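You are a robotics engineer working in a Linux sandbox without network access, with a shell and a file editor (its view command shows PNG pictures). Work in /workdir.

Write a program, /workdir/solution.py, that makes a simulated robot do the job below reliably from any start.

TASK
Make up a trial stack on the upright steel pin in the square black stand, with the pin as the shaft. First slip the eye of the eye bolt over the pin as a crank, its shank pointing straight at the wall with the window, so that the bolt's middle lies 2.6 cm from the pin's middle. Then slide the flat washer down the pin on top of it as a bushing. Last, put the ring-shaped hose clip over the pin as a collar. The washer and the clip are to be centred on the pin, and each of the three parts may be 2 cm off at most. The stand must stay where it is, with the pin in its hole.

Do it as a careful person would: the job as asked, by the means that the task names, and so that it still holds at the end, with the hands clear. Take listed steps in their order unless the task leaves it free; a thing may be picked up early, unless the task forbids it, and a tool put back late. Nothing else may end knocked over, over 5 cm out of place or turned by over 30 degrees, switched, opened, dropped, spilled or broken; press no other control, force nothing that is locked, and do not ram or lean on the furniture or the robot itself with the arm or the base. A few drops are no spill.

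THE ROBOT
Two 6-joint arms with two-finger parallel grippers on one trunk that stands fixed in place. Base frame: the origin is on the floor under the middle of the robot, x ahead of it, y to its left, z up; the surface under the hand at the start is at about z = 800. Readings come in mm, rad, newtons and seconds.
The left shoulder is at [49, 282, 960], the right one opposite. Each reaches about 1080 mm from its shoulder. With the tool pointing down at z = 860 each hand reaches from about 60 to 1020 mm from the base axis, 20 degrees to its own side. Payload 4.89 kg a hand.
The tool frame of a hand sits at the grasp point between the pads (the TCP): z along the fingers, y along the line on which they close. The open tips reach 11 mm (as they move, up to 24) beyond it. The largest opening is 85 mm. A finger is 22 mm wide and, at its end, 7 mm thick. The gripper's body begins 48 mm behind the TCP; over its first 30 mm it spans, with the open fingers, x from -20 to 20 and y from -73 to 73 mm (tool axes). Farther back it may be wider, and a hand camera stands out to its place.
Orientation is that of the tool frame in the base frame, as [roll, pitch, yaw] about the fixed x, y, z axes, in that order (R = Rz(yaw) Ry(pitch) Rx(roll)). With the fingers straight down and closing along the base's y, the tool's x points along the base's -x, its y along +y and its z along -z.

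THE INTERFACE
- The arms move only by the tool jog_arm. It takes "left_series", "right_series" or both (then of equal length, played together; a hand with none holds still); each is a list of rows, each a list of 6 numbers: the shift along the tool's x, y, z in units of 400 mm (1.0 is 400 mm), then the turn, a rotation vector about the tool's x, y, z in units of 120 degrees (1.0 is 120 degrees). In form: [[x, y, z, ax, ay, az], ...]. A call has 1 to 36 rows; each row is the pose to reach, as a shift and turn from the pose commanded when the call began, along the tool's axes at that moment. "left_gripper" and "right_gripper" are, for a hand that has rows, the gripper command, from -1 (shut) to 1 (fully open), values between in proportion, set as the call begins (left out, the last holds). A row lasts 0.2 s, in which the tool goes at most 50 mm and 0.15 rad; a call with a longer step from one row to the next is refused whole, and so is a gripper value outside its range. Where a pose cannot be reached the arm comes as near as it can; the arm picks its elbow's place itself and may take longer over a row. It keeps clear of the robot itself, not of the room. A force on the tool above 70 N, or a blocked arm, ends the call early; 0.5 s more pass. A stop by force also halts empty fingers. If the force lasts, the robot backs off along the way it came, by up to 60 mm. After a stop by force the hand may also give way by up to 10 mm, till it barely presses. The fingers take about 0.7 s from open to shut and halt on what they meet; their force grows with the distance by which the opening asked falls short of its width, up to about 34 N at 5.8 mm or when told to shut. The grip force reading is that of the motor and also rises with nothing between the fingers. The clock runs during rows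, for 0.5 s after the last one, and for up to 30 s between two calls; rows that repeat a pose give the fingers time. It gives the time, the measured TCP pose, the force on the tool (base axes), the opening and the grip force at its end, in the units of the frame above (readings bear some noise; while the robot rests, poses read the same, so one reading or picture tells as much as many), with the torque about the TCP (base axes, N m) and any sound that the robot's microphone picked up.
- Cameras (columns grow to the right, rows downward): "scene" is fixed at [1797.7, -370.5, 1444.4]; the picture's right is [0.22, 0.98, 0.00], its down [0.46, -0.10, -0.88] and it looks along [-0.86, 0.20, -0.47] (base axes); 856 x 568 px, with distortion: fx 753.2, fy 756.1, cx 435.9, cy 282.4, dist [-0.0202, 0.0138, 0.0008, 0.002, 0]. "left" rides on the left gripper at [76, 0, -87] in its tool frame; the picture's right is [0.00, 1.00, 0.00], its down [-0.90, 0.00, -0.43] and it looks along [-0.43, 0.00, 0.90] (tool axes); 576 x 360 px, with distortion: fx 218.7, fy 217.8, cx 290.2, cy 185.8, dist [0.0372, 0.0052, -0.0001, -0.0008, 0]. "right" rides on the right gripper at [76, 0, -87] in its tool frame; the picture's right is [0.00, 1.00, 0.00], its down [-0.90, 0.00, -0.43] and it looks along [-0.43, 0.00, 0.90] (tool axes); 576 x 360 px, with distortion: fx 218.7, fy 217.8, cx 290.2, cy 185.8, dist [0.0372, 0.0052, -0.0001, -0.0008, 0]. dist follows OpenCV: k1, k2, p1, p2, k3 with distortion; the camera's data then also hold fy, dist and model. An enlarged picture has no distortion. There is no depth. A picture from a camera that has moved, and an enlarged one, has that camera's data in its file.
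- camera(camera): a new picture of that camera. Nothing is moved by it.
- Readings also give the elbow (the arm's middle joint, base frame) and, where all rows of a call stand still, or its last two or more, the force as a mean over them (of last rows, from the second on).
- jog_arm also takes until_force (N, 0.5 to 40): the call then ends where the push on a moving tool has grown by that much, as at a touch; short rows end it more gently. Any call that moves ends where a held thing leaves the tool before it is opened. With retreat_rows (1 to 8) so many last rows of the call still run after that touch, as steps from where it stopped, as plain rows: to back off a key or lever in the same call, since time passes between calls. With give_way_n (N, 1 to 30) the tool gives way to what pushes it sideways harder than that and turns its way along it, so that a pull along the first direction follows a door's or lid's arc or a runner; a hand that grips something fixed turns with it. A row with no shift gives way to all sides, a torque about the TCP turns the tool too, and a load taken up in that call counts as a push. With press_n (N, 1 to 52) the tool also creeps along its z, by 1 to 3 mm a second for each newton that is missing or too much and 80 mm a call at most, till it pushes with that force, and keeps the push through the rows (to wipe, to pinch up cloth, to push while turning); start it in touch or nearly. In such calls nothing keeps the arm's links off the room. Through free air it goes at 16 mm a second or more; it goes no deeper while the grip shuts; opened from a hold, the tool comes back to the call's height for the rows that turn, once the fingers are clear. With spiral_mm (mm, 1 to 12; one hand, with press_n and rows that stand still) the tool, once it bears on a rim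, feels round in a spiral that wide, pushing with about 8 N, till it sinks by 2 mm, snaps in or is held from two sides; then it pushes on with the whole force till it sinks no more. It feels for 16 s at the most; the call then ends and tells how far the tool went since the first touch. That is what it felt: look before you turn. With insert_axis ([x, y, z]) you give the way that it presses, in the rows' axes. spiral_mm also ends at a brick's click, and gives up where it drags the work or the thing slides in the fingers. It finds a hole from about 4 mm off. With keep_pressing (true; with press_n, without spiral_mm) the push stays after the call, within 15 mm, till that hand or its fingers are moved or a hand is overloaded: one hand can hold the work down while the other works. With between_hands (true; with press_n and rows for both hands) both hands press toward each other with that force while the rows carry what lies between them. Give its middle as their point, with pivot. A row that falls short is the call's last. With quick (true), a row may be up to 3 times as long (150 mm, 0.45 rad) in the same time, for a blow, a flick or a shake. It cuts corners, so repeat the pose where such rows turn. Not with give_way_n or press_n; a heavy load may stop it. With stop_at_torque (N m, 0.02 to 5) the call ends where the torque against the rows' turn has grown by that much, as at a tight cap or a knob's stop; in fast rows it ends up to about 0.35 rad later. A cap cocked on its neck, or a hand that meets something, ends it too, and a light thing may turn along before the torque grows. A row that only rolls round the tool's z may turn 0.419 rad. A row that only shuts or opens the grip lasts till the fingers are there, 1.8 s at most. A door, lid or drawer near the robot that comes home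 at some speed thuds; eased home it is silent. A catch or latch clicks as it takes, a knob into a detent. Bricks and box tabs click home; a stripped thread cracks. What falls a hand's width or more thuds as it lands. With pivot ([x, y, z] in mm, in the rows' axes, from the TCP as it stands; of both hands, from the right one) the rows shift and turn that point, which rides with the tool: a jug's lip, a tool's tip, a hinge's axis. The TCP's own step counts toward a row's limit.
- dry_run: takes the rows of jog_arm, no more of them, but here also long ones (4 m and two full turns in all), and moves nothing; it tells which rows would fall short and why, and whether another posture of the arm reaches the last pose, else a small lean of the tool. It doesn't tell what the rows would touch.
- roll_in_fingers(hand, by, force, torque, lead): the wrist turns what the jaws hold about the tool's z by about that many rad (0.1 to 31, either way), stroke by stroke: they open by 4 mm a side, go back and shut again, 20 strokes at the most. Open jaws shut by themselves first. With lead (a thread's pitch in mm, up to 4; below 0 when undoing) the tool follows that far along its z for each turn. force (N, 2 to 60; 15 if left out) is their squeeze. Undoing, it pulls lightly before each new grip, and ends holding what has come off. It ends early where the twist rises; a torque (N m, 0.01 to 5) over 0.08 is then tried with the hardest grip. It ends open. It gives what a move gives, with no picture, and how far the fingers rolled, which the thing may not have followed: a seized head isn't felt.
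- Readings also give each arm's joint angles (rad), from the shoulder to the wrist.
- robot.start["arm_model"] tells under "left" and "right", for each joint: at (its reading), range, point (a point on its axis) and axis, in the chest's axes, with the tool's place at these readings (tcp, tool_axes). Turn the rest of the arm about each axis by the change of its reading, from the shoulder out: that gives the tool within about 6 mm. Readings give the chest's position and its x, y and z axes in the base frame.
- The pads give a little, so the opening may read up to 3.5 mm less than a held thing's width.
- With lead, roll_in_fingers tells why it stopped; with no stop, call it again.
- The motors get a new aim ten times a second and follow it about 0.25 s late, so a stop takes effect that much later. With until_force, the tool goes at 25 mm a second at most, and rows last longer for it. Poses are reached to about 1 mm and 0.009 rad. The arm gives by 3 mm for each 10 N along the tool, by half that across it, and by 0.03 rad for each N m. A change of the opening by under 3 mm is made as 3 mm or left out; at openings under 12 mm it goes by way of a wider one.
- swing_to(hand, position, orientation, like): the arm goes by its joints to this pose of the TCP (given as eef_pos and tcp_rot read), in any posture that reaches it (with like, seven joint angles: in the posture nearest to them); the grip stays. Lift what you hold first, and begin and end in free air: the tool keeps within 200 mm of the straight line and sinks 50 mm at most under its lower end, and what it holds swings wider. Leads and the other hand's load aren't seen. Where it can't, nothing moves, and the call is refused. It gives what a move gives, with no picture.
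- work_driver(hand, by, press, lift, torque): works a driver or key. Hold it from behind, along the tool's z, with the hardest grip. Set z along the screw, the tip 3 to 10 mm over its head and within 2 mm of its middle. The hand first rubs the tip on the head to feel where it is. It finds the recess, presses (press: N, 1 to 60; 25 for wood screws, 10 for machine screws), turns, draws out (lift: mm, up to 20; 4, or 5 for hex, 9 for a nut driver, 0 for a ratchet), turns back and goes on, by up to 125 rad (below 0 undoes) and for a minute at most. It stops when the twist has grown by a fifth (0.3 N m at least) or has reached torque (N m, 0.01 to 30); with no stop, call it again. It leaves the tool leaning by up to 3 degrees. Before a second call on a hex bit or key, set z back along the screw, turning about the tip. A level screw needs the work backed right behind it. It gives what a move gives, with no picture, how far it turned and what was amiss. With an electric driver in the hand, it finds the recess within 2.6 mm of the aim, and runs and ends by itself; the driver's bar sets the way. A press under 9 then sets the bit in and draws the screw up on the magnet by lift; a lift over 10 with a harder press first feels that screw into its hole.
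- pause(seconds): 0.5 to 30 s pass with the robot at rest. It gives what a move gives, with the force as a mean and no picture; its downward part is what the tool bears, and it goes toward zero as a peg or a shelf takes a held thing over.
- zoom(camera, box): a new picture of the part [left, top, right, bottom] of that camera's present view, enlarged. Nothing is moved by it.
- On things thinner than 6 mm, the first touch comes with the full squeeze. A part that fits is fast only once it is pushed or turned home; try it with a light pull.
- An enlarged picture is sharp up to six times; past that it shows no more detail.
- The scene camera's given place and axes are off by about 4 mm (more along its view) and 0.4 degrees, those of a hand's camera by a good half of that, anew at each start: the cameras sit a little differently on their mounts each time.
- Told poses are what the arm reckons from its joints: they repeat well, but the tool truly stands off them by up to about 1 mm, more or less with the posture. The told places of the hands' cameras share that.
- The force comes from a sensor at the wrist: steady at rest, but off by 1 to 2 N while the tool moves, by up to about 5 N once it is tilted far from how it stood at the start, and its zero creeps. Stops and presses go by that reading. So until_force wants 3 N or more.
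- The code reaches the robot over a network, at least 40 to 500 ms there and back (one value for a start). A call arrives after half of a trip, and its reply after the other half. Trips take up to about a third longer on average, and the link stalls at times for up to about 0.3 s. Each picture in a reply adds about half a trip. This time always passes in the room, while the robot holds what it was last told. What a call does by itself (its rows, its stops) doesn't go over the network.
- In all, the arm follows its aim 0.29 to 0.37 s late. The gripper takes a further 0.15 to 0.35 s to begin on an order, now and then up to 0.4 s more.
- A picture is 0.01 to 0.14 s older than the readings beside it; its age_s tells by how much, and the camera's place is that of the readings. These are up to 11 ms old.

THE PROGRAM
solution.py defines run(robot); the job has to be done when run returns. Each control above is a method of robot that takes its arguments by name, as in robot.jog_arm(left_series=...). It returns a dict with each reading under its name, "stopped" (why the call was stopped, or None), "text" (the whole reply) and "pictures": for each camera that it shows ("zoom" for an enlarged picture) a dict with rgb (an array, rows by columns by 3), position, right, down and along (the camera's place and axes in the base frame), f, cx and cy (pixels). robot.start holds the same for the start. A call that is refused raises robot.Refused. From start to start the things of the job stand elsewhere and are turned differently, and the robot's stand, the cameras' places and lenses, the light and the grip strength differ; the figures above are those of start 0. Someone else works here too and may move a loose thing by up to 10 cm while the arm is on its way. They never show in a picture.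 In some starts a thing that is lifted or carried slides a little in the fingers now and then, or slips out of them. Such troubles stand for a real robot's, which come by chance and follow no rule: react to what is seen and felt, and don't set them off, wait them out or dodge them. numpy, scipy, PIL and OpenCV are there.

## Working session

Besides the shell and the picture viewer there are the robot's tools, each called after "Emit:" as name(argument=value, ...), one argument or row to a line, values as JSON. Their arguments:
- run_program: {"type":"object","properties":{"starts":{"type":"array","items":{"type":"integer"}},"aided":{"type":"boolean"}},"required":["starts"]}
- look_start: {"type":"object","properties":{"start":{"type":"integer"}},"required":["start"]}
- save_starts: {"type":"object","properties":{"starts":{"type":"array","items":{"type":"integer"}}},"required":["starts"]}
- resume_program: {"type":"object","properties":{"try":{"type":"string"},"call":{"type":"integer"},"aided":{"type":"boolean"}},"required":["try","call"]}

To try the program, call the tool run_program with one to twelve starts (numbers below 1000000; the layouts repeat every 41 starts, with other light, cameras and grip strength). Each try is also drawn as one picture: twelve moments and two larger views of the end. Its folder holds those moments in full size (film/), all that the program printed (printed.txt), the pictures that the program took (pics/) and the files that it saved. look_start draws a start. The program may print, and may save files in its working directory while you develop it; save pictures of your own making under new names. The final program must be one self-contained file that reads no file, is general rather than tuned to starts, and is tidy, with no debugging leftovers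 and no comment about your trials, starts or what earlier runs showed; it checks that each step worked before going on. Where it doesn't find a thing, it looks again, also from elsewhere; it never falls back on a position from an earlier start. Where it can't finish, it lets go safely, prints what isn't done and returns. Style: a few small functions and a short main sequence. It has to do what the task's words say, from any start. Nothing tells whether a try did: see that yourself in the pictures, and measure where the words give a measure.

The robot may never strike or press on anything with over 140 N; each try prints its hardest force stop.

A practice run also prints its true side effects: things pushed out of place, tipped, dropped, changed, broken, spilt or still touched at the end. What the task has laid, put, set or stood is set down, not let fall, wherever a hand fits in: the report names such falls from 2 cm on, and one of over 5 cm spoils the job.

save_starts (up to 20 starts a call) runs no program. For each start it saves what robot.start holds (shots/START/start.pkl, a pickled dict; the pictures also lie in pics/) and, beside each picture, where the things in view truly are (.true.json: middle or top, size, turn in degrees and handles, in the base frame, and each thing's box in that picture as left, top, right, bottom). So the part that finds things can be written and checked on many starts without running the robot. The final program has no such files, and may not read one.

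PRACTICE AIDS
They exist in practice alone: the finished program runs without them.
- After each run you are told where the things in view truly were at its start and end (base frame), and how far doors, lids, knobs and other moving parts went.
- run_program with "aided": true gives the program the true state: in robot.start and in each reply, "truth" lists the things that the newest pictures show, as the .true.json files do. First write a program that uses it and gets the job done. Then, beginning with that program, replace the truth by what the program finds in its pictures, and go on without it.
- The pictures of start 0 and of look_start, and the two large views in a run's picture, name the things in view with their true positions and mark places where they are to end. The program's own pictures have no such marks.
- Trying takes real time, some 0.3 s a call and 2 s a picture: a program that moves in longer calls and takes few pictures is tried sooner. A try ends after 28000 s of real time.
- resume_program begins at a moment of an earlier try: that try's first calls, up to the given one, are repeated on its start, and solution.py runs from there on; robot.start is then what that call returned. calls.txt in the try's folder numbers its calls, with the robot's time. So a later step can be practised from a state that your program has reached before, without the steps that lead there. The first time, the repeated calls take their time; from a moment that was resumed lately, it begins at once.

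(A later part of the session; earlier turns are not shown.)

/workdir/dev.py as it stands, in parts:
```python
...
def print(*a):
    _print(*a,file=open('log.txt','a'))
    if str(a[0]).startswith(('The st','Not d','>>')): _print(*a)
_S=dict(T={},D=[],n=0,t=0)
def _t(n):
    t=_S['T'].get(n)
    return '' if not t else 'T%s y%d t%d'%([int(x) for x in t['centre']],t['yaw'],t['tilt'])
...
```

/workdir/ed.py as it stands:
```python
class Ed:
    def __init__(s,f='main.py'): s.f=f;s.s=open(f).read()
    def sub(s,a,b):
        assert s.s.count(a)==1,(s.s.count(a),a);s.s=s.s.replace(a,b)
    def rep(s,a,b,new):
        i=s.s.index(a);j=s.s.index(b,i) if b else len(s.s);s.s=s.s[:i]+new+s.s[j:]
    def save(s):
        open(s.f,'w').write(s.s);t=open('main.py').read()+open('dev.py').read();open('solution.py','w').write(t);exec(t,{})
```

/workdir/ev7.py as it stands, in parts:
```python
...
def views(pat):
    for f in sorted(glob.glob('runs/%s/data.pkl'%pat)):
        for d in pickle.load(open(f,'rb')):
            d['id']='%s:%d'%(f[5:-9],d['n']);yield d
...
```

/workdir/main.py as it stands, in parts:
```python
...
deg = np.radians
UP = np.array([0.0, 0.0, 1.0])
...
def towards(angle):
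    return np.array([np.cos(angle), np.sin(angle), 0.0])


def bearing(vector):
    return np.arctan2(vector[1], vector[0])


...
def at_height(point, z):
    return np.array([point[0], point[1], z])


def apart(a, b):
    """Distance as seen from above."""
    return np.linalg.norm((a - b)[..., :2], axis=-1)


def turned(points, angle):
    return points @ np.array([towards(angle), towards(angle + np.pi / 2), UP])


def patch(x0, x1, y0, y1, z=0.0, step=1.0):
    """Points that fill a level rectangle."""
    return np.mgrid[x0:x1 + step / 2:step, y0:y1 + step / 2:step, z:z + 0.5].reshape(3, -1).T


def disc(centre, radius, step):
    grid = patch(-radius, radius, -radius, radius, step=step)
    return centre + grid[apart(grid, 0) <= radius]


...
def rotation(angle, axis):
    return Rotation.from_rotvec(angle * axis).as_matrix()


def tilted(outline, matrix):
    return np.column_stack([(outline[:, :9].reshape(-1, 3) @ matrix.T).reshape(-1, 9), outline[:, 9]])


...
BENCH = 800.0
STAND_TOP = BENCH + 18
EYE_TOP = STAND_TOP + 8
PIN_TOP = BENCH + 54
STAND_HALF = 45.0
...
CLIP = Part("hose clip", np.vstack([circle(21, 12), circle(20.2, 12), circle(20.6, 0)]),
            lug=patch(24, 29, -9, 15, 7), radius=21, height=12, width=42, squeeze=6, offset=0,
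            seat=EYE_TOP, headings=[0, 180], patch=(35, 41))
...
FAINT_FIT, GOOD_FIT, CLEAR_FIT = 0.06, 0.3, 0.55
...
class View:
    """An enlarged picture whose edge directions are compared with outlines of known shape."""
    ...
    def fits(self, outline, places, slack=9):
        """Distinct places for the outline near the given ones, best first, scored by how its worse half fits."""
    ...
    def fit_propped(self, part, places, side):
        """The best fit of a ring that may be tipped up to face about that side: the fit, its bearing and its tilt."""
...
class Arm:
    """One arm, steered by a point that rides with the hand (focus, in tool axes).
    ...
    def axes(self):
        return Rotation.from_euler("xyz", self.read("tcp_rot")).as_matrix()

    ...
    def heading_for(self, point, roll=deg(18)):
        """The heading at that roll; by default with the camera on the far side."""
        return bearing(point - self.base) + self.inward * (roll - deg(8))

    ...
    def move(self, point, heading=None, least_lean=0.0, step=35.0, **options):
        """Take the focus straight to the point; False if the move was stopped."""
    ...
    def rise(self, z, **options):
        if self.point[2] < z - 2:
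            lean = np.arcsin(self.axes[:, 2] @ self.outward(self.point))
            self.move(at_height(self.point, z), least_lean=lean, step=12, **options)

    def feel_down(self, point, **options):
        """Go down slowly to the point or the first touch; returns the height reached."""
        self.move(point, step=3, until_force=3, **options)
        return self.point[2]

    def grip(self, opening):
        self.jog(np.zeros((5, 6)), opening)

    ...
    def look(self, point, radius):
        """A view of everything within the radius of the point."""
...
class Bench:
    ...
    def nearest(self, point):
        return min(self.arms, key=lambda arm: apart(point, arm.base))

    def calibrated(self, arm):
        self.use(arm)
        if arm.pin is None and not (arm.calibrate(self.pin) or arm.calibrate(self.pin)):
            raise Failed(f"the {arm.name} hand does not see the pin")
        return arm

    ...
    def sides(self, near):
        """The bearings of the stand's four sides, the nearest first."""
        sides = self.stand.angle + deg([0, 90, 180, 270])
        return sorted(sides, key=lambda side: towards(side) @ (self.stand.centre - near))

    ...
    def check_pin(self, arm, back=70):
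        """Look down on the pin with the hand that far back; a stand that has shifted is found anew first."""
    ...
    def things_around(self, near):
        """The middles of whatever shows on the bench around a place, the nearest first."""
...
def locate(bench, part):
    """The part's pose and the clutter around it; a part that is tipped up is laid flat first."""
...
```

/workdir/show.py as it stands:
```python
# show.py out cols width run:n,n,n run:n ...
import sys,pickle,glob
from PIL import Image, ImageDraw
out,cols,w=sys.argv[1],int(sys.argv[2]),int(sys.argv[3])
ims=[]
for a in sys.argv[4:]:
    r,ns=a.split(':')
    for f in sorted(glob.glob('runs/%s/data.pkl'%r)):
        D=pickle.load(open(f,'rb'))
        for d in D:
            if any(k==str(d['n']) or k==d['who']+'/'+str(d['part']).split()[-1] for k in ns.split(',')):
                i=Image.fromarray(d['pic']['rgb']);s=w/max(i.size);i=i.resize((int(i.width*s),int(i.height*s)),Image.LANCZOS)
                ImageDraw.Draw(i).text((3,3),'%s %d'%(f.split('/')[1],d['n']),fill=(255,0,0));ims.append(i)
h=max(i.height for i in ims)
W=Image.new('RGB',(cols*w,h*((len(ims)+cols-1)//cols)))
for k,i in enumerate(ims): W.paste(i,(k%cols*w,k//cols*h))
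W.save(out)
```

```bash
cd /workdir && sed -E 's/ +/ /g' runs/025_start128/log.txt | cut -c1-140 | tail -14; cat > inj4.py <<'E'

# ======== dev: stand the clip on edge, to test the recovery
_carry=carry;_done=[];_rng=np.random.default_rng()
def carry(arm,part,way):
    if sys._getframe(1).f_code.co_name=='put_on_pin' and part is CLIP and len(_done)<4 and sum(_done)<2:
        p=arm.pin+np.array([_rng.uniform(-80,0),-arm.inward*_rng.uniform(150,190)-37,0])
        h=arm.heading_for(p)
        if not _carry(arm,part,[(at_height(arm.point,890),bearing(arm.axes[:,0])),(at_height(p,890),h)]): return False
        arm.move(at_height(p,890),h,least_lean=deg(74));arm.move(at_height(p,828),h,least_lean=deg(74),step=8,until_force=6)
        arm.grip(part.width+20);arm.rise(900);arm.move(at_height(p,900),h);arm.grip(part.width-part.squeeze);arm.look(at_height(p,810),90)
        print('>> drop',part.name,_t(part.name));_done.append(45<_S['T'][part.name]['tilt']<135)
        return False
    return _carry(arm,part,way)
E
cat main.py dev.py inj4.py > solution.py
```

```text
114 aim True pin[811.3 24.9 854. ] focus[-2.5 -0.6 24. ] w23.6 0.67 0.67@6 T[780, -15, 836] y-109 t0
118 thread True [812. 24.5 825.6] w23.6 g10.3 T[813, 25, 827] y-109 t0
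123 is_seated True 0.62 0.73@0 T[814, 25, 827] y-110 t0
128 find hose clip [985.1 47.5 800. ] 209 0.81 T[981, 46, 806] y-55 t0
128 plan_slide left [894.1 73.5] 25 T[981, 46, 806] y-55 t0
135 calibrate left True [813. 24.7 854. ] 0.75 0.83 0.72 T[981, 46, 806] y-55 t0
145 slide_clear left[915.5 60. 799.1] w48.4 g0.0 0.75 T[901, 64, 806] y-46 t0
149 find hose clip [904.8 66.7 800. ] 215 0.77 T[901, 64, 806] y-46 t0
156 pick_up True left [905.3 67. 799. ] w41.9 g20.2 0.59 T[901, 64, 806] y-46 t0
161 aim True pin[813.3 24.6 854. ] focus[ 0. 0. 24.] w41.9 0.73 0.29@-12 T[854, -15, 841] y3 t2
165 thread True [813.5 24.4 824.7] w41.9 g20.0 T[814, 19, 832] y3 t1
170 is_seated True 0.68 0.64@0 T[814, 21, 829] y2 t12
The stack is made up.
cpu 25
```

Emit:
run_program(
  starts=[133,126,141],
  aided=true,
)

```text
start 133: the program ran to its end; ended at 413 s after 183 calls; force stops 0; side effects: none; picture: runs/026_start133/film.png
truly, at the start (base frame, mm): eye bolt middle [928.0, -146.0, 804.0], turned -90.0 degrees; white bench top [895.0, -200.0, 800.0], turned -90.0 degrees; washer middle [634.0, -34.0, 801.0], turned -88.0 degrees; hose clip middle [850.0, 106.0, 806.0], turned -23.0 degrees; pin stand middle [813.0, -11.0, 809.0], turned -135.0 degrees; dowel pin middle [813.0, 26.0, 829.0], turned -135.0 degrees
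truly, at the end (base frame, mm): eye bolt middle [813.0, -1.0, 822.0], turned -90.0 degrees; white bench top [895.0, -200.0, 800.0], turned -90.0 degrees; washer middle [814.0, 26.0, 827.0], turned 179.0 degrees; hose clip middle [756.0, 149.0, 824.0], turned -121.0 degrees
truly, parts that move: bench scale tare button slides from 0 (shut) to 2 (open) mm: -0 at the start, -0 to -0 on the way, -0 at the end
>> drop hose clip T[756, 149, 824] y-121 t92
Not done: hose clip (the hose clip is not to be seen).

start 126: the program ran to its end; ended at 432 s after 203 calls; force stops 0; side effects: none; picture: runs/026_start126/film.png
truly, at the start (base frame, mm): eye bolt middle [798.0, -224.0, 804.0], turned -90.0 degrees; white bench top [845.0, -200.0, 800.0], turned -90.0 degrees; washer middle [615.0, -60.0, 801.0], turned 63.0 degrees; hose clip middle [894.0, 182.0, 806.0], turned -53.0 degrees; pin stand middle [763.0, -11.0, 809.0], turned -135.0 degrees; dowel pin middle [763.0, 26.0, 829.0], turned -135.0 degrees; usb stick middle [990.0, -200.0, 804.0], turned -94.0 degrees
truly, at the end (base frame, mm): eye bolt middle [762.0, -1.0, 822.0], turned -90.0 degrees; white bench top [845.0, -200.0, 800.0], turned -90.0 degrees; washer middle [763.0, 26.0, 827.0], turned 63.0 degrees; hose clip middle [703.0, 153.0, 824.0], turned 61.0 degrees
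truly, parts that move: bench scale tare button slides from 0 (shut) to 2 (open) mm: -0 at the start, -0 to -0 on the way, -0 at the end; pendant reverse key slides from 0 (shut) to 2 (open) mm: -0 at the start, -0 to -0 on the way, -0 at the end; pendant power key slides from 0 (shut) to 2 (open) mm: -0 at the start, -0 to -0 on the way, -0 at the end; pendant stop key slides from 0 (shut) to 2 (open) mm: -0 at the start, -0 to -0 on the way, -0 at the end
>> drop hose clip T[703, 153, 824] y61 t92
Not done: hose clip (the hose clip is not to be seen).

start 141: the program ran to its end; ended at 538 s after 230 calls; force stops 0; side effects: hose clip was dropped, not set down; hose clip was let fall 5 cm into its place; picture: runs/026_start141/film.png
truly, at the start (base frame, mm): eye bolt middle [843.0, -155.0, 804.0], turned -90.0 degrees; white bench top [895.0, -200.0, 800.0], turned -90.0 degrees; washer middle [706.0, 2.0, 801.0], turned 5.0 degrees; hose clip middle [986.0, 43.0, 806.0], turned -169.0 degrees; dowel pin middle [813.0, 26.0, 829.0], turned -135.0 degrees; pin stand middle [813.0, -11.0, 809.0], turned -135.0 degrees
truly, at the end (base frame, mm): eye bolt middle [814.0, -3.0, 822.0], turned -90.0 degrees; white bench top [895.0, -200.0, 800.0], turned -90.0 degrees; washer middle [813.0, 25.0, 827.0], turned 13.0 degrees; hose clip middle [768.0, 169.0, 824.0], turned -121.0 degrees
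truly, parts that move: bench scale tare button slides from 0 (shut) to 2 (open) mm: -0 at the start, -0 to -0 on the way, -0 at the end
>> drop hose clip T[831, 104, 806] y108 t0
>> drop hose clip T[787, 133, 806] y66 t0
>> drop hose clip T[768, 169, 824] y-121 t92
Not done: hose clip (the hose clip is not to be seen).
```

```bash
cd /workdir && for s in 133 126 141; do sed -E 's/ +/ /g' runs/026_start$s/log.txt | cut -c1-140 | tail -13; done; python3 show.py pics/edge2.png 8 240 026_start*:lay_flat/clip
```

```text
109 calibrate left True [813. 25.7 854. ] 0.75 0.84 0.71 T[850, 106, 806] y-23 t0
115 pick_up True left [852.2 111.3 798.3] w42.1 g21.6 0.66 T[850, 106, 806] y-23 t0
>> drop hose clip T[756, 149, 824] y-121 t92
161 find hose clip none 0.78 0.73 0.06 T[756, 149, 824] y-121 t92
166 fit_propped [761.8 145.7 819.7] 0.26 f150 t70 T[756, 149, 824] y-121 t92
168 fit_propped [752.1 149.9 818.2] 0.07 f0 t59 T[756, 149, 824] y-121 t92
170 fit_propped [770.2 -0.1 821. ] 0.02 f135 t90 T[756, 149, 824] y-121 t92
172 fit_propped [808.4 47.6 821. ] 0.03 f90 t90 T[756, 149, 824] y-121 t92
177 fit_propped [767.1 -16.8 820.7] 0.00 f255 t80 T[756, 149, 824] y-121 t92
179 fit_propped [818.1 -58.9 800. ] 0.01 f270 t0 T[756, 149, 824] y-121 t92
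179 lay_flat Falseright[877.3 -74.1 869.7] w85.3 g0.1T[813, 26, 829] y-135 t0 T[756, 149, 824] y-121 t92
Not done: hose clip (the hose clip is not to be seen).
cpu 63
128 find hose clip [736. 183.1 800. ] 303 0.75 0.70 0.82 T[740, 180, 805] y-124 t175
135 pick_up True left [735.6 183.7 797.8] w40.9 g17.8 0.60 T[741, 181, 805] y-124 t175
>> drop hose clip T[703, 153, 824] y61 t92
181 find hose clip none 0.74 0.69 0.03 T[703, 153, 824] y61 t92
186 fit_propped [710.2 147.8 816.1] 0.18 f150 t50 T[703, 153, 824] y61 t92
188 fit_propped [697.4 159.6 807.2] 0.04 f45 t20 T[703, 153, 824] y61 t92
190 fit_propped [759.9 36. 818.2] 0.07 f180 t59 T[703, 153, 824] y61 t92
192 fit_propped [808.4 -0.7 819.7] 0.02 f59 t70 T[703, 153, 824] y61 t92
197 fit_propped [749.7 -61.1 821. ] 0.01 f225 t90 T[703, 153, 824] y61 t92
199 fit_propped [774.7 -60.4 820.7] 0.02 f330 t80 T[703, 153, 824] y61 t92
199 lay_flat Falseright[827.5 -76.4 870.2] w85.2 g0.0T[763, 26, 829] y-135 t0 T[703, 153, 824] y61 t92
Not done: hose clip (the hose clip is not to be seen).
cpu 63
155 find hose clip [782.7 137.6 800. ] 335 0.62 0.73 0.63 T[787, 133, 806] y66 t0
162 pick_up True left [781.1 136.4 798.6] w41.9 g12.9 0.40 T[787, 133, 806] y66 t0
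>> drop hose clip T[768, 169, 824] y-121 t92
208 find hose clip none 0.65 0.71 0.06 T[768, 169, 824] y-121 t92
213 fit_propped [774.7 161.6 813.5] 0.20 f135 t40 T[768, 169, 824] y-121 t92
215 fit_propped [763.1 171.1 813.5] 0.09 f0 t40 T[768, 169, 824] y-121 t92
217 fit_propped [768.5 -1.1 810.5] 0.06 f119 t29 T[768, 169, 824] y-121 t92
219 fit_propped [855.5 -0.3 818.2] 0.05 f45 t59 T[768, 169, 824] y-121 t92
224 fit_propped [798.6 -59.5 821. ] 0.02 f225 t90 T[768, 169, 824] y-121 t92
226 fit_propped [859.8 -18.3 818.2] 0.03 f285 t59 T[768, 169, 824] y-121 t92
226 lay_flat Falseright[876.3 -74.3 868.9] w85.1 g0.1T[813, 26, 829] y-135 t0 T[768, 169, 824] y-121 t92
Not done: hose clip (the hose clip is not to be seen).
cpu 67
```

View /workdir/pics/edge2.png

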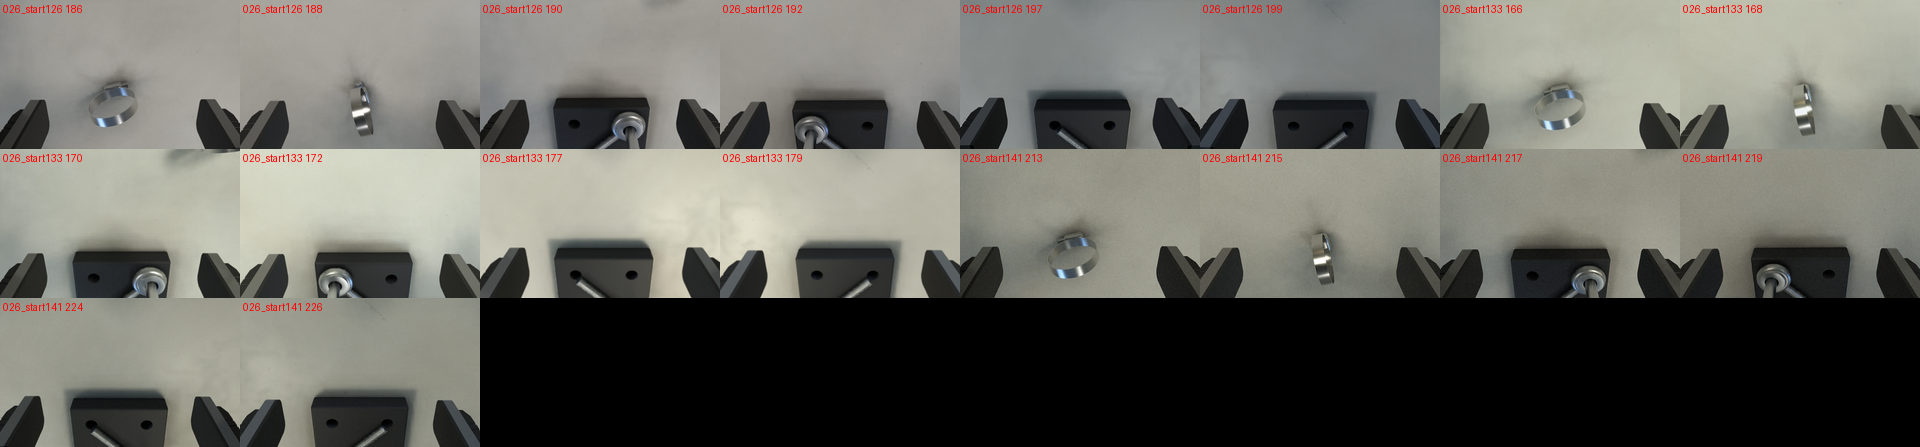

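```bash
cd /workdir && cat > ev13.py <<'E'
from ev7 import *
import time
for d in list(views('026_*'))+list(views('023_start82'))+list(views('024_start128')):
    if d['id'] not in ('026_start126:186','026_start133:166','026_start141:213','023_start82:274'): continue
    v=View(d['pic'],d['P'],d['shift']);t=at_height(d['T']['hose clip']['centre'],800);side=bearing(d['axes'][:,0])
    res=[]
    for f,tl,h in product(range(-45,46,5),(80,90),(0,4,7)):
        tip=rotation(deg(tl),towards(side+deg(f)+np.pi/2))
        fit=next(v.fits(tilted(CLIP.ring,tip),disc(t,14,1.15)+(21*np.sin(deg(tl))+h)*UP,slack=1.35))
        res.append((round(fit.score,2),f,tl,h))
    print(d['id'],sorted(res)[::-1][:14])
E
python3 ev13.py | sed 's/np.float64//g'
```

```text
026_start126:186 [((0.26), 15, 90, 4), ((0.24), 15, 90, 7), ((0.21), 20, 90, 7), ((0.2), 20, 80, 0), ((0.19), 20, 90, 4), ((0.19), 10, 80, 4), ((0.18), 30, 80, 7), ((0.17), 15, 90, 0), ((0.16), 10, 80, 7), ((0.15), 10, 90, 4), ((0.14), 30, 80, 4), ((0.14), 20, 80, 4), ((0.14), 15, 80, 0), ((0.14), 10, 90, 7)]
026_start133:166 [((0.34), 15, 90, 7), ((0.26), 10, 90, 7), ((0.25), 15, 90, 4), ((0.24), 10, 90, 4), ((0.21), 10, 90, 0), ((0.2), 15, 80, 7), ((0.2), 15, 80, 4), ((0.19), 10, 80, 7), ((0.19), 10, 80, 0), ((0.18), 10, 80, 4), ((0.17), 20, 90, 7), ((0.17), 20, 80, 0), ((0.17), 5, 80, 7), ((0.17), 5, 80, 4)]
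026_start141:213 [((0.28), 15, 90, 7), ((0.26), 15, 90, 4), ((0.17), 10, 90, 7), ((0.17), 10, 90, 4), ((0.16), 15, 90, 0), ((0.16), 10, 90, 0), ((0.16), 10, 80, 4), ((0.16), 10, 80, 0), ((0.15), 5, 80, 0), ((0.14), 30, 80, 7), ((0.14), 20, 90, 4), ((0.14), 20, 80, 0), ((0.14), 15, 80, 0), ((0.14), 10, 80, 7)]
023_start82:274 [((0.38), -35, 90, 7), ((0.32), -35, 90, 4), ((0.31), -40, 90, 4), ((0.28), -30, 90, 4), ((0.26), -40, 90, 7), ((0.24), -30, 90, 7), ((0.22), -45, 90, 0), ((0.21), -40, 90, 0), ((0.19), -35, 90, 0), ((0.18), -45, 90, 4), ((0.14), -30, 90, 0), ((0.14), -45, 90, 7), ((0.12), -40, 80, 7), ((0.11), -35, 80, 4)]
```

```bash
cd /workdir && cat > e_.py <<'E'
from ed import Ed
e=Ed()
e.sub('''            fit = next(self.fits(tilted(part.ring, tip), places + part.radius * np.sin(tilt) * UP, slack=1.35))
''','''            rise = part.radius * (np.sin(tilt) if tilt < deg(85) else 1.2)      # on edge, it may stand on its lug
            fit = next(self.fits(tilted(part.ring, tip), places + rise * UP, slack=1.35))
''')
e.rep('def lay_flat(','def locate(','''def find_tipped(bench, part, near):
    """Look from the side for the part on edge or propped on the stand: the best fit, its bearing and its tilt."""
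    lookouts = [(bench.stand.centre + (STAND_HALF + 13) * towards(side), side) for side in bench.sides(near)]
    lookouts += [(spot, side) for spot in islice(bench.things_around(near), 2) for side in bench.sides(spot)[:2]]
    seen = []
    for spot, side in sorted(lookouts, key=lambda lookout: apart(lookout[0], near)):
        arm, spot = bench.calibrated(bench.nearest(spot)), at_height(spot, BENCH)
        arm.focus = Arm.TIP
        arm.move(at_height(spot + 32 * towards(side), PIN_TOP + 15), side, opening=85)
        places = spot + turned(patch(-19, 19, -56, 56, step=1.15), side)
        seen.append(arm.look(spot, 80).fit_propped(part, places, side))
        if seen[-1][0].score > GOOD_FIT:
            break
    return max(seen, key=lambda one: one[0].score)


def lay_flat(bench, part, near):
    """Brush the part over with shut fingertips; False if it is not seen to be tipped up."""
    fit, facing, tilt = find_tipped(bench, part, near)
    if fit.score < 2 * FAINT_FIT or tilt == 0:
        return False
    arm = bench.calibrated(bench.nearest(fit.place))
    arm.focus = Arm.TIP
    behind = at_height(fit.place - (part.radius * np.cos(tilt) + 19) * towards(facing), STAND_TOP)
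    heading = bench.sides(bench.stand.centre + towards(facing))[0]
    arm.move(at_height(behind, PIN_TOP + 10), heading, opening=0)
    if arm.feel_down(behind) < EYE_TOP + 3:
        arm.move(arm.point + 2 * UP)
        arm.move(arm.point + (2 * part.radius + 25) * towards(facing), heading, step=4, until_force=6)
        bench.last_seen[part.name] = arm.point
    return bench.check_pin(arm)


''')
e.save()
E
python3 e_.py && awk 'length>120' main.py; sed -i 's/890/868/g' inj4.py; cat main.py dev.py inj4.py > solution.py
```

```text
(no output)
```

Emit:
run_program(
  starts=[133,126,141,139],
  aided=true,
)

```text
start 133: the program ran to its end; ended at 753 s after 332 calls; force stops 0; side effects: none; picture: runs/027_start133/film.png
truly, at the start (base frame, mm): eye bolt middle [928.0, -146.0, 804.0], turned -90.0 degrees; white bench top [895.0, -200.0, 800.0], turned -90.0 degrees; washer middle [634.0, -34.0, 801.0], turned -88.0 degrees; hose clip middle [850.0, 106.0, 806.0], turned -23.0 degrees; pin stand middle [813.0, -11.0, 809.0], turned -135.0 degrees; dowel pin middle [813.0, 26.0, 829.0], turned -135.0 degrees
truly, at the end (base frame, mm): eye bolt middle [812.0, -1.0, 822.0], turned -90.0 degrees; white bench top [895.0, -200.0, 800.0], turned -90.0 degrees; washer middle [813.0, 27.0, 827.0], turned -164.0 degrees; hose clip middle [812.0, 30.0, 828.0], turned -175.0 degrees
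truly, parts that move: bench scale tare button slides from 0 (shut) to 2 (open) mm: -0 at the start, -0 to -0 on the way, -0 at the end
>> drop hose clip T[760, 162, 824] y-121 t92
>> drop hose clip T[742, -187, 824] y125 t92
The stack is made up.

start 126: the program ran to its end; ended at 938 s after 438 calls; force stops 0; side effects: none; picture: runs/027_start126/film.png
truly, at the start (base frame, mm): eye bolt middle [798.0, -224.0, 804.0], turned -90.0 degrees; white bench top [845.0, -200.0, 800.0], turned -90.0 degrees; washer middle [615.0, -60.0, 801.0], turned 63.0 degrees; hose clip middle [894.0, 182.0, 806.0], turned -53.0 degrees; pin stand middle [763.0, -11.0, 809.0], turned -135.0 degrees; dowel pin middle [763.0, 26.0, 829.0], turned -135.0 degrees; usb stick middle [990.0, -200.0, 804.0], turned -94.0 degrees
truly, at the end (base frame, mm): eye bolt middle [763.0, -3.0, 822.0], turned -90.0 degrees; white bench top [845.0, -200.0, 800.0], turned -90.0 degrees; washer middle [763.0, 25.0, 827.0], turned 63.0 degrees; hose clip middle [762.0, 29.0, 826.0], turned 9.0 degrees
truly, parts that move: bench scale tare button slides from 0 (shut) to 2 (open) mm: -0 at the start, -0 to -0 on the way, -0 at the end; pendant reverse key slides from 0 (shut) to 2 (open) mm: -0 at the start, -0 to -0 on the way, -0 at the end; pendant power key slides from 0 (shut) to 2 (open) mm: -0 at the start, -0 to -0 on the way, -0 at the end; pendant stop key slides from 0 (shut) to 2 (open) mm: -0 at the start, -0 to -0 on the way, -0 at the end
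>> drop hose clip T[762, 154, 806] y103 t0
>> drop hose clip T[736, 171, 806] y82 t0
>> drop hose clip T[735, -206, 824] y-57 t92
>> drop hose clip T[806, -184, 805] y-1 t175
The stack is made up.

start 141: the program ran to its end; ended at 769 s after 325 calls; force stops 0; side effects: none; picture: runs/027_start141/film.png
truly, at the start (base frame, mm): eye bolt middle [843.0, -155.0, 804.0], turned -90.0 degrees; white bench top [895.0, -200.0, 800.0], turned -90.0 degrees; washer middle [706.0, 2.0, 801.0], turned 5.0 degrees; hose clip middle [986.0, 43.0, 806.0], turned -169.0 degrees; dowel pin middle [813.0, 26.0, 829.0], turned -135.0 degrees; pin stand middle [813.0, -11.0, 809.0], turned -135.0 degrees
truly, at the end (base frame, mm): eye bolt middle [813.0, -2.0, 822.0], turned -90.0 degrees; white bench top [895.0, -200.0, 800.0], turned -90.0 degrees; washer middle [813.0, 24.0, 827.0], turned 6.0 degrees; hose clip middle [811.0, 29.0, 828.0], turned -180.0 degrees
truly, parts that move: bench scale tare button slides from 0 (shut) to 2 (open) mm: -0 at the start, -0 to -0 on the way, -0 at the end
>> drop hose clip T[797, 144, 806] y53 t0
>> drop hose clip T[761, 153, 824] y-121 t92
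>> drop hose clip T[760, -203, 824] y123 t92
The stack is made up.

start 139: the program ran to its end; ended at 682 s after 313 calls; force stops 0; side effects: none; picture: runs/027_start139/film.png
truly, at the start (base frame, mm): eye bolt middle [974.0, -202.0, 804.0], turned -90.0 degrees; white bench top [945.0, -200.0, 800.0], turned -90.0 degrees; washer middle [764.0, -199.0, 801.0], turned 179.0 degrees; hose clip middle [981.0, 159.0, 806.0], turned -42.0 degrees
truly, at the end (base frame, mm): eye bolt middle [863.0, 0.0, 822.0], turned -90.0 degrees; white bench top [945.0, -200.0, 800.0], turned -90.0 degrees; washer middle [862.0, 25.0, 827.0], turned -165.0 degrees; hose clip middle [863.0, 21.0, 829.0], turned 2.0 degrees
truly, parts that move: bench scale tare button slides from 0 (shut) to 2 (open) mm: -0 at the start, -0 to -0 on the way, -0 at the end
>> drop hose clip T[821, 165, 824] y-118 t92
>> drop hose clip T[821, 173, 824] y67 t92
The stack is made up.
```

```bash
cd /workdir && python3 - <<'E'
from PIL import Image
import glob
fs=sorted(glob.glob('runs/027_*/end.png'))+sorted(glob.glob('runs/024_*/end.png'))[3:7]
W=Image.new('RGB',(4*330,2*330))
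for k,f in enumerate(fs): W.paste(Image.open(f).resize((330,330),Image.LANCZOS),(k%4*330,k//4*330))
W.save('pics/ends27.png');print(fs)
E
sed -E 's/ +/ /g' runs/027_start126/log.txt | cut -c1-140 | tail -16; grep -h fit_propped runs/027_*/log.txt | sed -E 's/ +/ /g'| awk '$0 !~ / 0\.0[0-9] /' | cut -c1-100
```

```text
['runs/027_start126/end.png', 'runs/027_start133/end.png', 'runs/027_start139/end.png', 'runs/027_start141/end.png', 'runs/024_start130/end.png', 'runs/024_start132/end.png', 'runs/024_start133/end.png', 'runs/024_start135/end.png']
367 fit_propped [718.8 -21.2 813.5] 0.00 f255 t40 T[735, -206, 824] y-57 t92
369 fit_propped [813.7 -16.1 818.2] 0.01 f270 t59 T[735, -206, 824] y-57 t92
374 fit_propped [759.7 36.3 818.2] 0.04 f180 t59 T[735, -206, 824] y-57 t92
376 fit_propped [806.4 0. 819.7] 0.02 f45 t70 T[735, -206, 824] y-57 t92
387 lay_flat Trueright[764.9 -45.3 878.8] w85.2 g0.1T[763, 26, 829] y-135 t0 0.65 T[706, -225, 805] y-57 t175
391 find hose clip [ 703.8 -228.4 800. ] 29 0.71 T[706, -225, 805] y-57 t175
397 pick_up True right [ 704.3 -227.6 798.8] w40.9 g18.5 0.49 T[706, -225, 805] y-57 t175
 !STOP 401 stopped in row 4 (right hand): the arm was blocked (forearm on something outside); the com
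>> drop hose clip T[806, -184, 805] y-1 t175
415 find hose clip [ 807.5 -189.4 800. ] 74 0.66 0.69 0.67 T[806, -184, 805] y-1 t175
421 pick_up True right [ 807.9 -188.1 798.7] w41.5 g24.0 0.57 T[807, -184, 805] y0 t175
426 aim True pin[764.7 25.1 854. ] focus[-0.5 1.4 24. ] w41.5 0.78 0.36@-6 T[805, -7, 840] y7 t175
430 thread True [764.5 25.2 824.6] w41.5 g23.8 T[763, 29, 830] y7 t175
435 is_seated True 0.67 0.43@18 T[762, 29, 826] y9 t171
The stack is made up.
cpu 130
172 fit_propped [891.7 181.1 825.2] 0.19 f15 t90 T[899, 184, 824] y-70 t92
359 fit_propped [ 745. -200.9 825.2] 0.22 f210 t90 T[735, -206, 824] y-57 t92
191 fit_propped [768.2 156.1 825.2] 0.28 f150 t90 T[760, 162, 824] y-121 t92
274 fit_propped [ 749.1 -182. 813.5] 0.16 f210 t40 T[742, -187, 824] y125 t92
173 fit_propped [828.3 156.6 816.1] 0.28 f135 t50 T[821, 165, 824] y-118 t92
259 fit_propped [823.3 166.9 816.1] 0.21 f119 t50 T[821, 173, 824] y67 t92
261 fit_propped [816. 180.8 819.7] 0.10 f15 t70 T[821, 173, 824] y67 t92
187 fit_propped [766. 144.7 816.1] 0.20 f119 t50 T[761, 153, 824] y-121 t92
270 fit_propped [ 766.4 -198. 825.2] 0.27 f210 t90 T[760, -203, 824] y123 t92
```

View /workdir/pics/ends27.png

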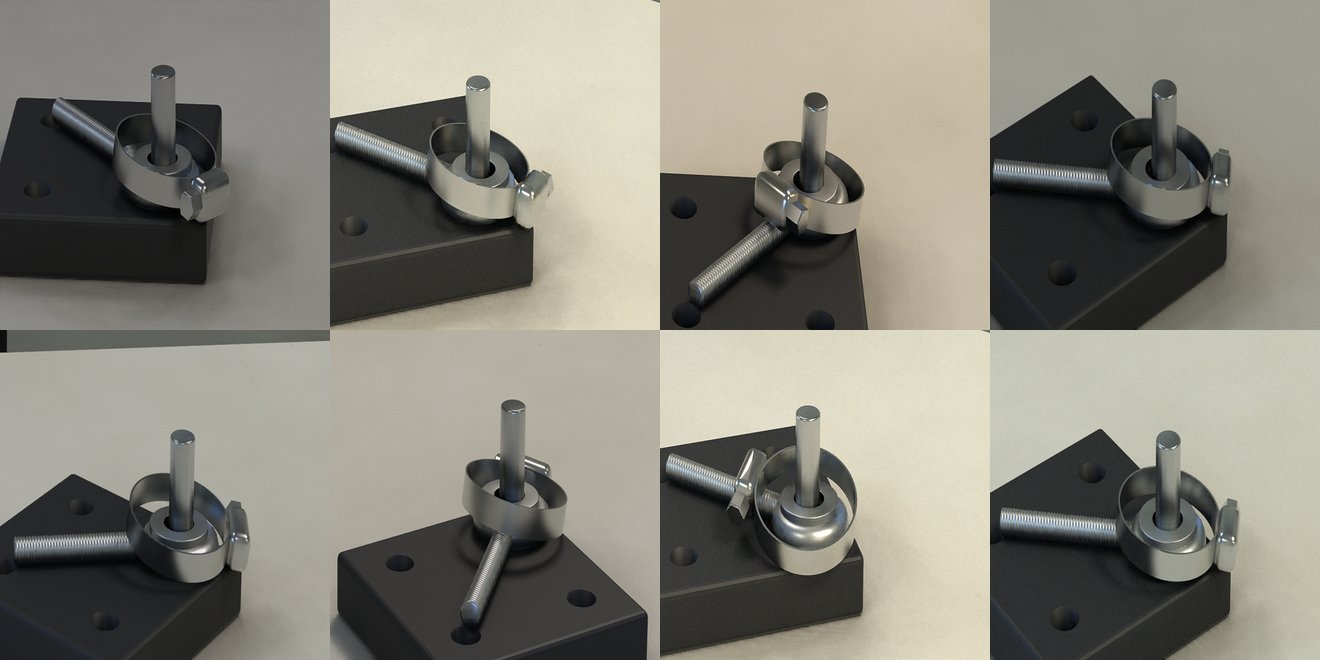

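```bash
cd /workdir && cp main.py main_v7.py && cat main.py dev.py > solution.py
```

```text
(no output)
```

Emit:
run_program(
  starts=[165,166,168,170,172,175,177,179,164,171,181,183],
  aided=true,
)

```text
start 165: the program ran to its end; ended at 300 s after 177 calls; force stops 0; side effects: none; picture: runs/028_start165/film.png
truly, at the start (base frame, mm): eye bolt middle [1009.0, -25.0, 804.0], turned -90.0 degrees; white bench top [845.0, -200.0, 800.0], turned -90.0 degrees; washer middle [583.0, -102.0, 801.0], turned 6.0 degrees; hose clip middle [851.0, 179.0, 806.0], turned -74.0 degrees; dowel pin middle [763.0, 26.0, 829.0], turned -135.0 degrees; pin stand middle [763.0, -11.0, 809.0], turned -135.0 degrees
truly, at the end (base frame, mm): eye bolt middle [763.0, -2.0, 822.0], turned -90.0 degrees; white bench top [845.0, -200.0, 800.0], turned -90.0 degrees; washer middle [763.0, 26.0, 827.0], turned 80.0 degrees; hose clip middle [763.0, 30.0, 828.0], turned 179.0 degrees
truly, parts that move: bench scale tare button slides from 0 (shut) to 2 (open) mm: -0 at the start, -0 to -0 on the way, -0 at the end
The stack is made up.

start 166: the program ran to its end; ended at 287 s after 160 calls; force stops 0; side effects: none; picture: runs/028_start166/film.png
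truly, at the start (base frame, mm): eye bolt middle [840.0, -173.0, 804.0], turned -90.0 degrees; white bench top [845.0, -200.0, 800.0], turned -90.0 degrees; washer middle [681.0, -116.0, 801.0], turned 69.0 degrees; hose clip middle [1003.0, 90.0, 806.0], turned -92.0 degrees; dowel pin middle [763.0, 26.0, 829.0], turned -135.0 degrees; pin stand middle [763.0, -11.0, 809.0], turned -135.0 degrees
truly, at the end (base frame, mm): eye bolt middle [763.0, -1.0, 822.0], turned -90.0 degrees; white bench top [845.0, -200.0, 800.0], turned -90.0 degrees; washer middle [764.0, 25.0, 827.0], turned 70.0 degrees; hose clip middle [763.0, 21.0, 829.0], turned 5.0 degrees
truly, parts that move: bench scale tare button slides from 0 (shut) to 2 (open) mm: -0 at the start, -0 to -0 on the way, -0 at the end
The stack is made up.

start 168: the program ran to its end; ended at 594 s after 344 calls; force stops 0; side effects: none; picture: runs/028_start168/film.png
truly, at the start (base frame, mm): eye bolt middle [852.0, -202.0, 804.0], turned -90.0 degrees; white bench top [895.0, -200.0, 800.0], turned -90.0 degrees; washer middle [688.0, -79.0, 801.0], turned -172.0 degrees; hose clip middle [1026.0, 35.0, 806.0], turned -152.0 degrees; dowel pin middle [813.0, 26.0, 829.0], turned -135.0 degrees; pin stand middle [813.0, -11.0, 809.0], turned -135.0 degrees
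truly, at the end (base frame, mm): eye bolt middle [789.0, 33.0, 822.0], turned -90.0 degrees; white bench top [895.0, -200.0, 800.0], turned -90.0 degrees; washer middle [789.0, 61.0, 827.0], turned -171.0 degrees; hose clip middle [788.0, 65.0, 828.0], turned -177.0 degrees
truly, parts that move: bench scale tare button slides from 0 (shut) to 2 (open) mm: -0 at the start, -0 to -0 on the way, -0 at the end
The stack is made up.

start 170: the program ran to its end; ended at 216 s after 128 calls; force stops 0; side effects: none; picture: runs/028_start170/film.png
truly, at the start (base frame, mm): eye bolt middle [917.0, -201.0, 804.0], turned -90.0 degrees; white bench top [945.0, -200.0, 800.0], turned -90.0 degrees; washer middle [954.0, -250.0, 801.0], turned -50.0 degrees; hose clip middle [993.0, 166.0, 806.0], turned -19.0 degrees
truly, at the end (base frame, mm): eye bolt middle [863.0, -2.0, 822.0], turned -90.0 degrees; white bench top [945.0, -200.0, 800.0], turned -90.0 degrees; washer middle [863.0, 26.0, 827.0], turned -35.0 degrees; hose clip middle [867.0, 23.0, 829.0], turned 14.0 degrees
The stack is made up.

start 172: the program ran to its end; ended at 243 s after 150 calls; force stops 0; side effects: none; picture: runs/028_start172/film.png
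truly, at the start (base frame, mm): eye bolt middle [956.0, -91.0, 804.0], turned -90.0 degrees; white bench top [895.0, -250.0, 800.0], turned -90.0 degrees; washer middle [690.0, -136.0, 801.0], turned 91.0 degrees; hose clip middle [1011.0, 53.0, 806.0], turned -166.0 degrees; pin stand middle [813.0, -61.0, 809.0], turned -135.0 degrees; dowel pin middle [813.0, -24.0, 829.0], turned -135.0 degrees
truly, at the end (base frame, mm): eye bolt middle [813.0, -51.0, 822.0], turned -90.0 degrees; white bench top [895.0, -250.0, 800.0], turned -90.0 degrees; washer middle [812.0, -24.0, 827.0], turned 92.0 degrees; hose clip middle [816.0, -20.0, 828.0], turned 171.0 degrees
The stack is made up.

start 175: the program ran to its end; ended at 199 s after 125 calls; force stops 0; side effects: none; picture: runs/028_start175/film.png
truly, at the start (base frame, mm): eye bolt middle [864.0, -181.0, 804.0], turned -90.0 degrees; white bench top [845.0, -200.0, 800.0], turned -90.0 degrees; washer middle [636.0, 9.0, 801.0], turned 70.0 degrees; hose clip middle [977.0, 110.0, 806.0], turned -58.0 degrees; pin stand middle [763.0, -11.0, 809.0], turned -135.0 degrees; dowel pin middle [763.0, 26.0, 829.0], turned -135.0 degrees
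truly, at the end (base frame, mm): eye bolt middle [763.0, -1.0, 822.0], turned -90.0 degrees; white bench top [845.0, -200.0, 800.0], turned -90.0 degrees; washer middle [763.0, 27.0, 827.0], turned 71.0 degrees; hose clip middle [765.0, 21.0, 829.0], turned 3.0 degrees
The stack is made up.

start 177: the program ran to its end; ended at 272 s after 179 calls; force stops 0; side effects: none; picture: runs/028_start177/film.png
truly, at the start (base frame, mm): eye bolt middle [996.0, -252.0, 804.0], turned -90.0 degrees; white bench top [895.0, -250.0, 800.0], turned -90.0 degrees; washer middle [678.0, -186.0, 801.0], turned 37.0 degrees; hose clip middle [968.0, 5.0, 806.0], turned 23.0 degrees; dowel pin middle [813.0, -24.0, 829.0], turned -135.0 degrees; pin stand middle [813.0, -61.0, 809.0], turned -135.0 degrees
truly, at the end (base frame, mm): eye bolt middle [813.0, -50.0, 822.0], turned -90.0 degrees; white bench top [895.0, -250.0, 800.0], turned -90.0 degrees; washer middle [813.0, -23.0, 827.0], turned 38.0 degrees; hose clip middle [817.0, -27.0, 829.0], turned 12.0 degrees
truly, parts that move: bench scale tare button slides from 0 (shut) to 2 (open) mm: -0 at the start, -0 to -0 on the way, -0 at the end
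The stack is made up.

start 179: the program ran to its end; ended at 242 s after 141 calls; force stops 0; side effects: none; picture: runs/028_start179/film.png
truly, at the start (base frame, mm): eye bolt middle [902.0, -291.0, 804.0], turned -90.0 degrees; white bench top [895.0, -250.0, 800.0], turned -90.0 degrees; washer middle [720.0, -167.0, 801.0], turned -163.0 degrees; hose clip middle [947.0, 15.0, 806.0], turned -92.0 degrees; dowel pin middle [813.0, -24.0, 829.0], turned -135.0 degrees; pin stand middle [813.0, -61.0, 809.0], turned -135.0 degrees
truly, at the end (base frame, mm): eye bolt middle [813.0, -53.0, 822.0], turned -90.0 degrees; white bench top [895.0, -250.0, 800.0], turned -90.0 degrees; washer middle [813.0, -25.0, 827.0], turned -163.0 degrees; hose clip middle [815.0, -20.0, 828.0], turned -179.0 degrees
truly, parts that move: bench scale tare button slides from 0 (shut) to 2 (open) mm: -0 at the start, -0 to -0 on the way, -0 at the end
The stack is made up.

start 164: the program ran to its end; ended at 253 s after 139 calls; force stops 0; side effects: none; picture: runs/028_start164/film.png
truly, at the start (base frame, mm): eye bolt middle [1055.0, -153.0, 804.0], turned -90.0 degrees; white bench top [945.0, -250.0, 800.0], turned -90.0 degrees; washer middle [702.0, -206.0, 801.0], turned 73.0 degrees; hose clip middle [1007.0, 34.0, 806.0], turned -89.0 degrees
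truly, at the end (base frame, mm): eye bolt middle [862.0, -51.0, 822.0], turned -90.0 degrees; white bench top [945.0, -250.0, 800.0], turned -90.0 degrees; washer middle [862.0, -25.0, 827.0], turned 88.0 degrees; hose clip middle [861.0, -20.0, 828.0], turned -175.0 degrees
truly, parts that move: bench scale tare button slides from 0 (shut) to 2 (open) mm: -0 at the start, -0 to -0 on the way, -0 at the end
The stack is made up.

start 171: the program ran to its end; ended at 243 s after 150 calls; force stops 0; side effects: none; picture: runs/028_start171/film.png
truly, at the start (base frame, mm): eye bolt middle [1015.0, -116.0, 804.0], turned -90.0 degrees; white bench top [945.0, -150.0, 800.0], turned -90.0 degrees; washer middle [696.0, 58.0, 801.0], turned -83.0 degrees; hose clip middle [985.0, 117.0, 806.0], turned 168.0 degrees
truly, at the end (base frame, mm): eye bolt middle [863.0, 49.0, 822.0], turned -90.0 degrees; white bench top [945.0, -150.0, 800.0], turned -90.0 degrees; washer middle [862.0, 76.0, 827.0], turned -83.0 degrees; hose clip middle [863.0, 79.0, 828.0], turned 177.0 degrees
The stack is made up.

start 181: the program ran to its end; ended at 250 s after 149 calls; force stops 0; side effects: none; picture: runs/028_start181/film.png
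truly, at the start (base frame, mm): eye bolt middle [976.0, -30.0, 804.0], turned -90.0 degrees; white bench top [945.0, -200.0, 800.0], turned -90.0 degrees; washer middle [728.0, -158.0, 801.0], turned -99.0 degrees; hose clip middle [1035.0, 99.0, 806.0], turned 162.0 degrees; dowel pin middle [863.0, 26.0, 829.0], turned -135.0 degrees; pin stand middle [863.0, -11.0, 809.0], turned -135.0 degrees
truly, at the end (base frame, mm): eye bolt middle [863.0, -1.0, 822.0], turned -90.0 degrees; white bench top [945.0, -200.0, 800.0], turned -90.0 degrees; washer middle [863.0, 26.0, 827.0], turned -83.0 degrees; hose clip middle [862.0, 31.0, 828.0], turned -179.0 degrees
The stack is made up.

start 183: the program ran to its end; ended at 277 s after 186 calls; force stops 0; side effects: none; picture: runs/028_start183/film.png
truly, at the start (base frame, mm): eye bolt middle [1044.0, -96.0, 804.0], turned -90.0 degrees; white bench top [895.0, -200.0, 800.0], turned -90.0 degrees; washer middle [696.0, -57.0, 801.0], turned -98.0 degrees; hose clip middle [954.0, 157.0, 806.0], turned -66.0 degrees; pin stand middle [813.0, -11.0, 809.0], turned -135.0 degrees; dowel pin middle [813.0, 26.0, 829.0], turned -135.0 degrees
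truly, at the end (base frame, mm): eye bolt middle [813.0, 2.0, 822.0], turned -90.0 degrees; white bench top [895.0, -200.0, 800.0], turned -90.0 degrees; washer middle [814.0, 26.0, 827.0], turned -75.0 degrees; hose clip middle [814.0, 23.0, 829.0], turned 5.0 degrees
truly, parts that move: bench scale tare button slides from 0 (shut) to 2 (open) mm: -0 at the start, -0 to -0 on the way, -0 at the end
The stack is made up.
```

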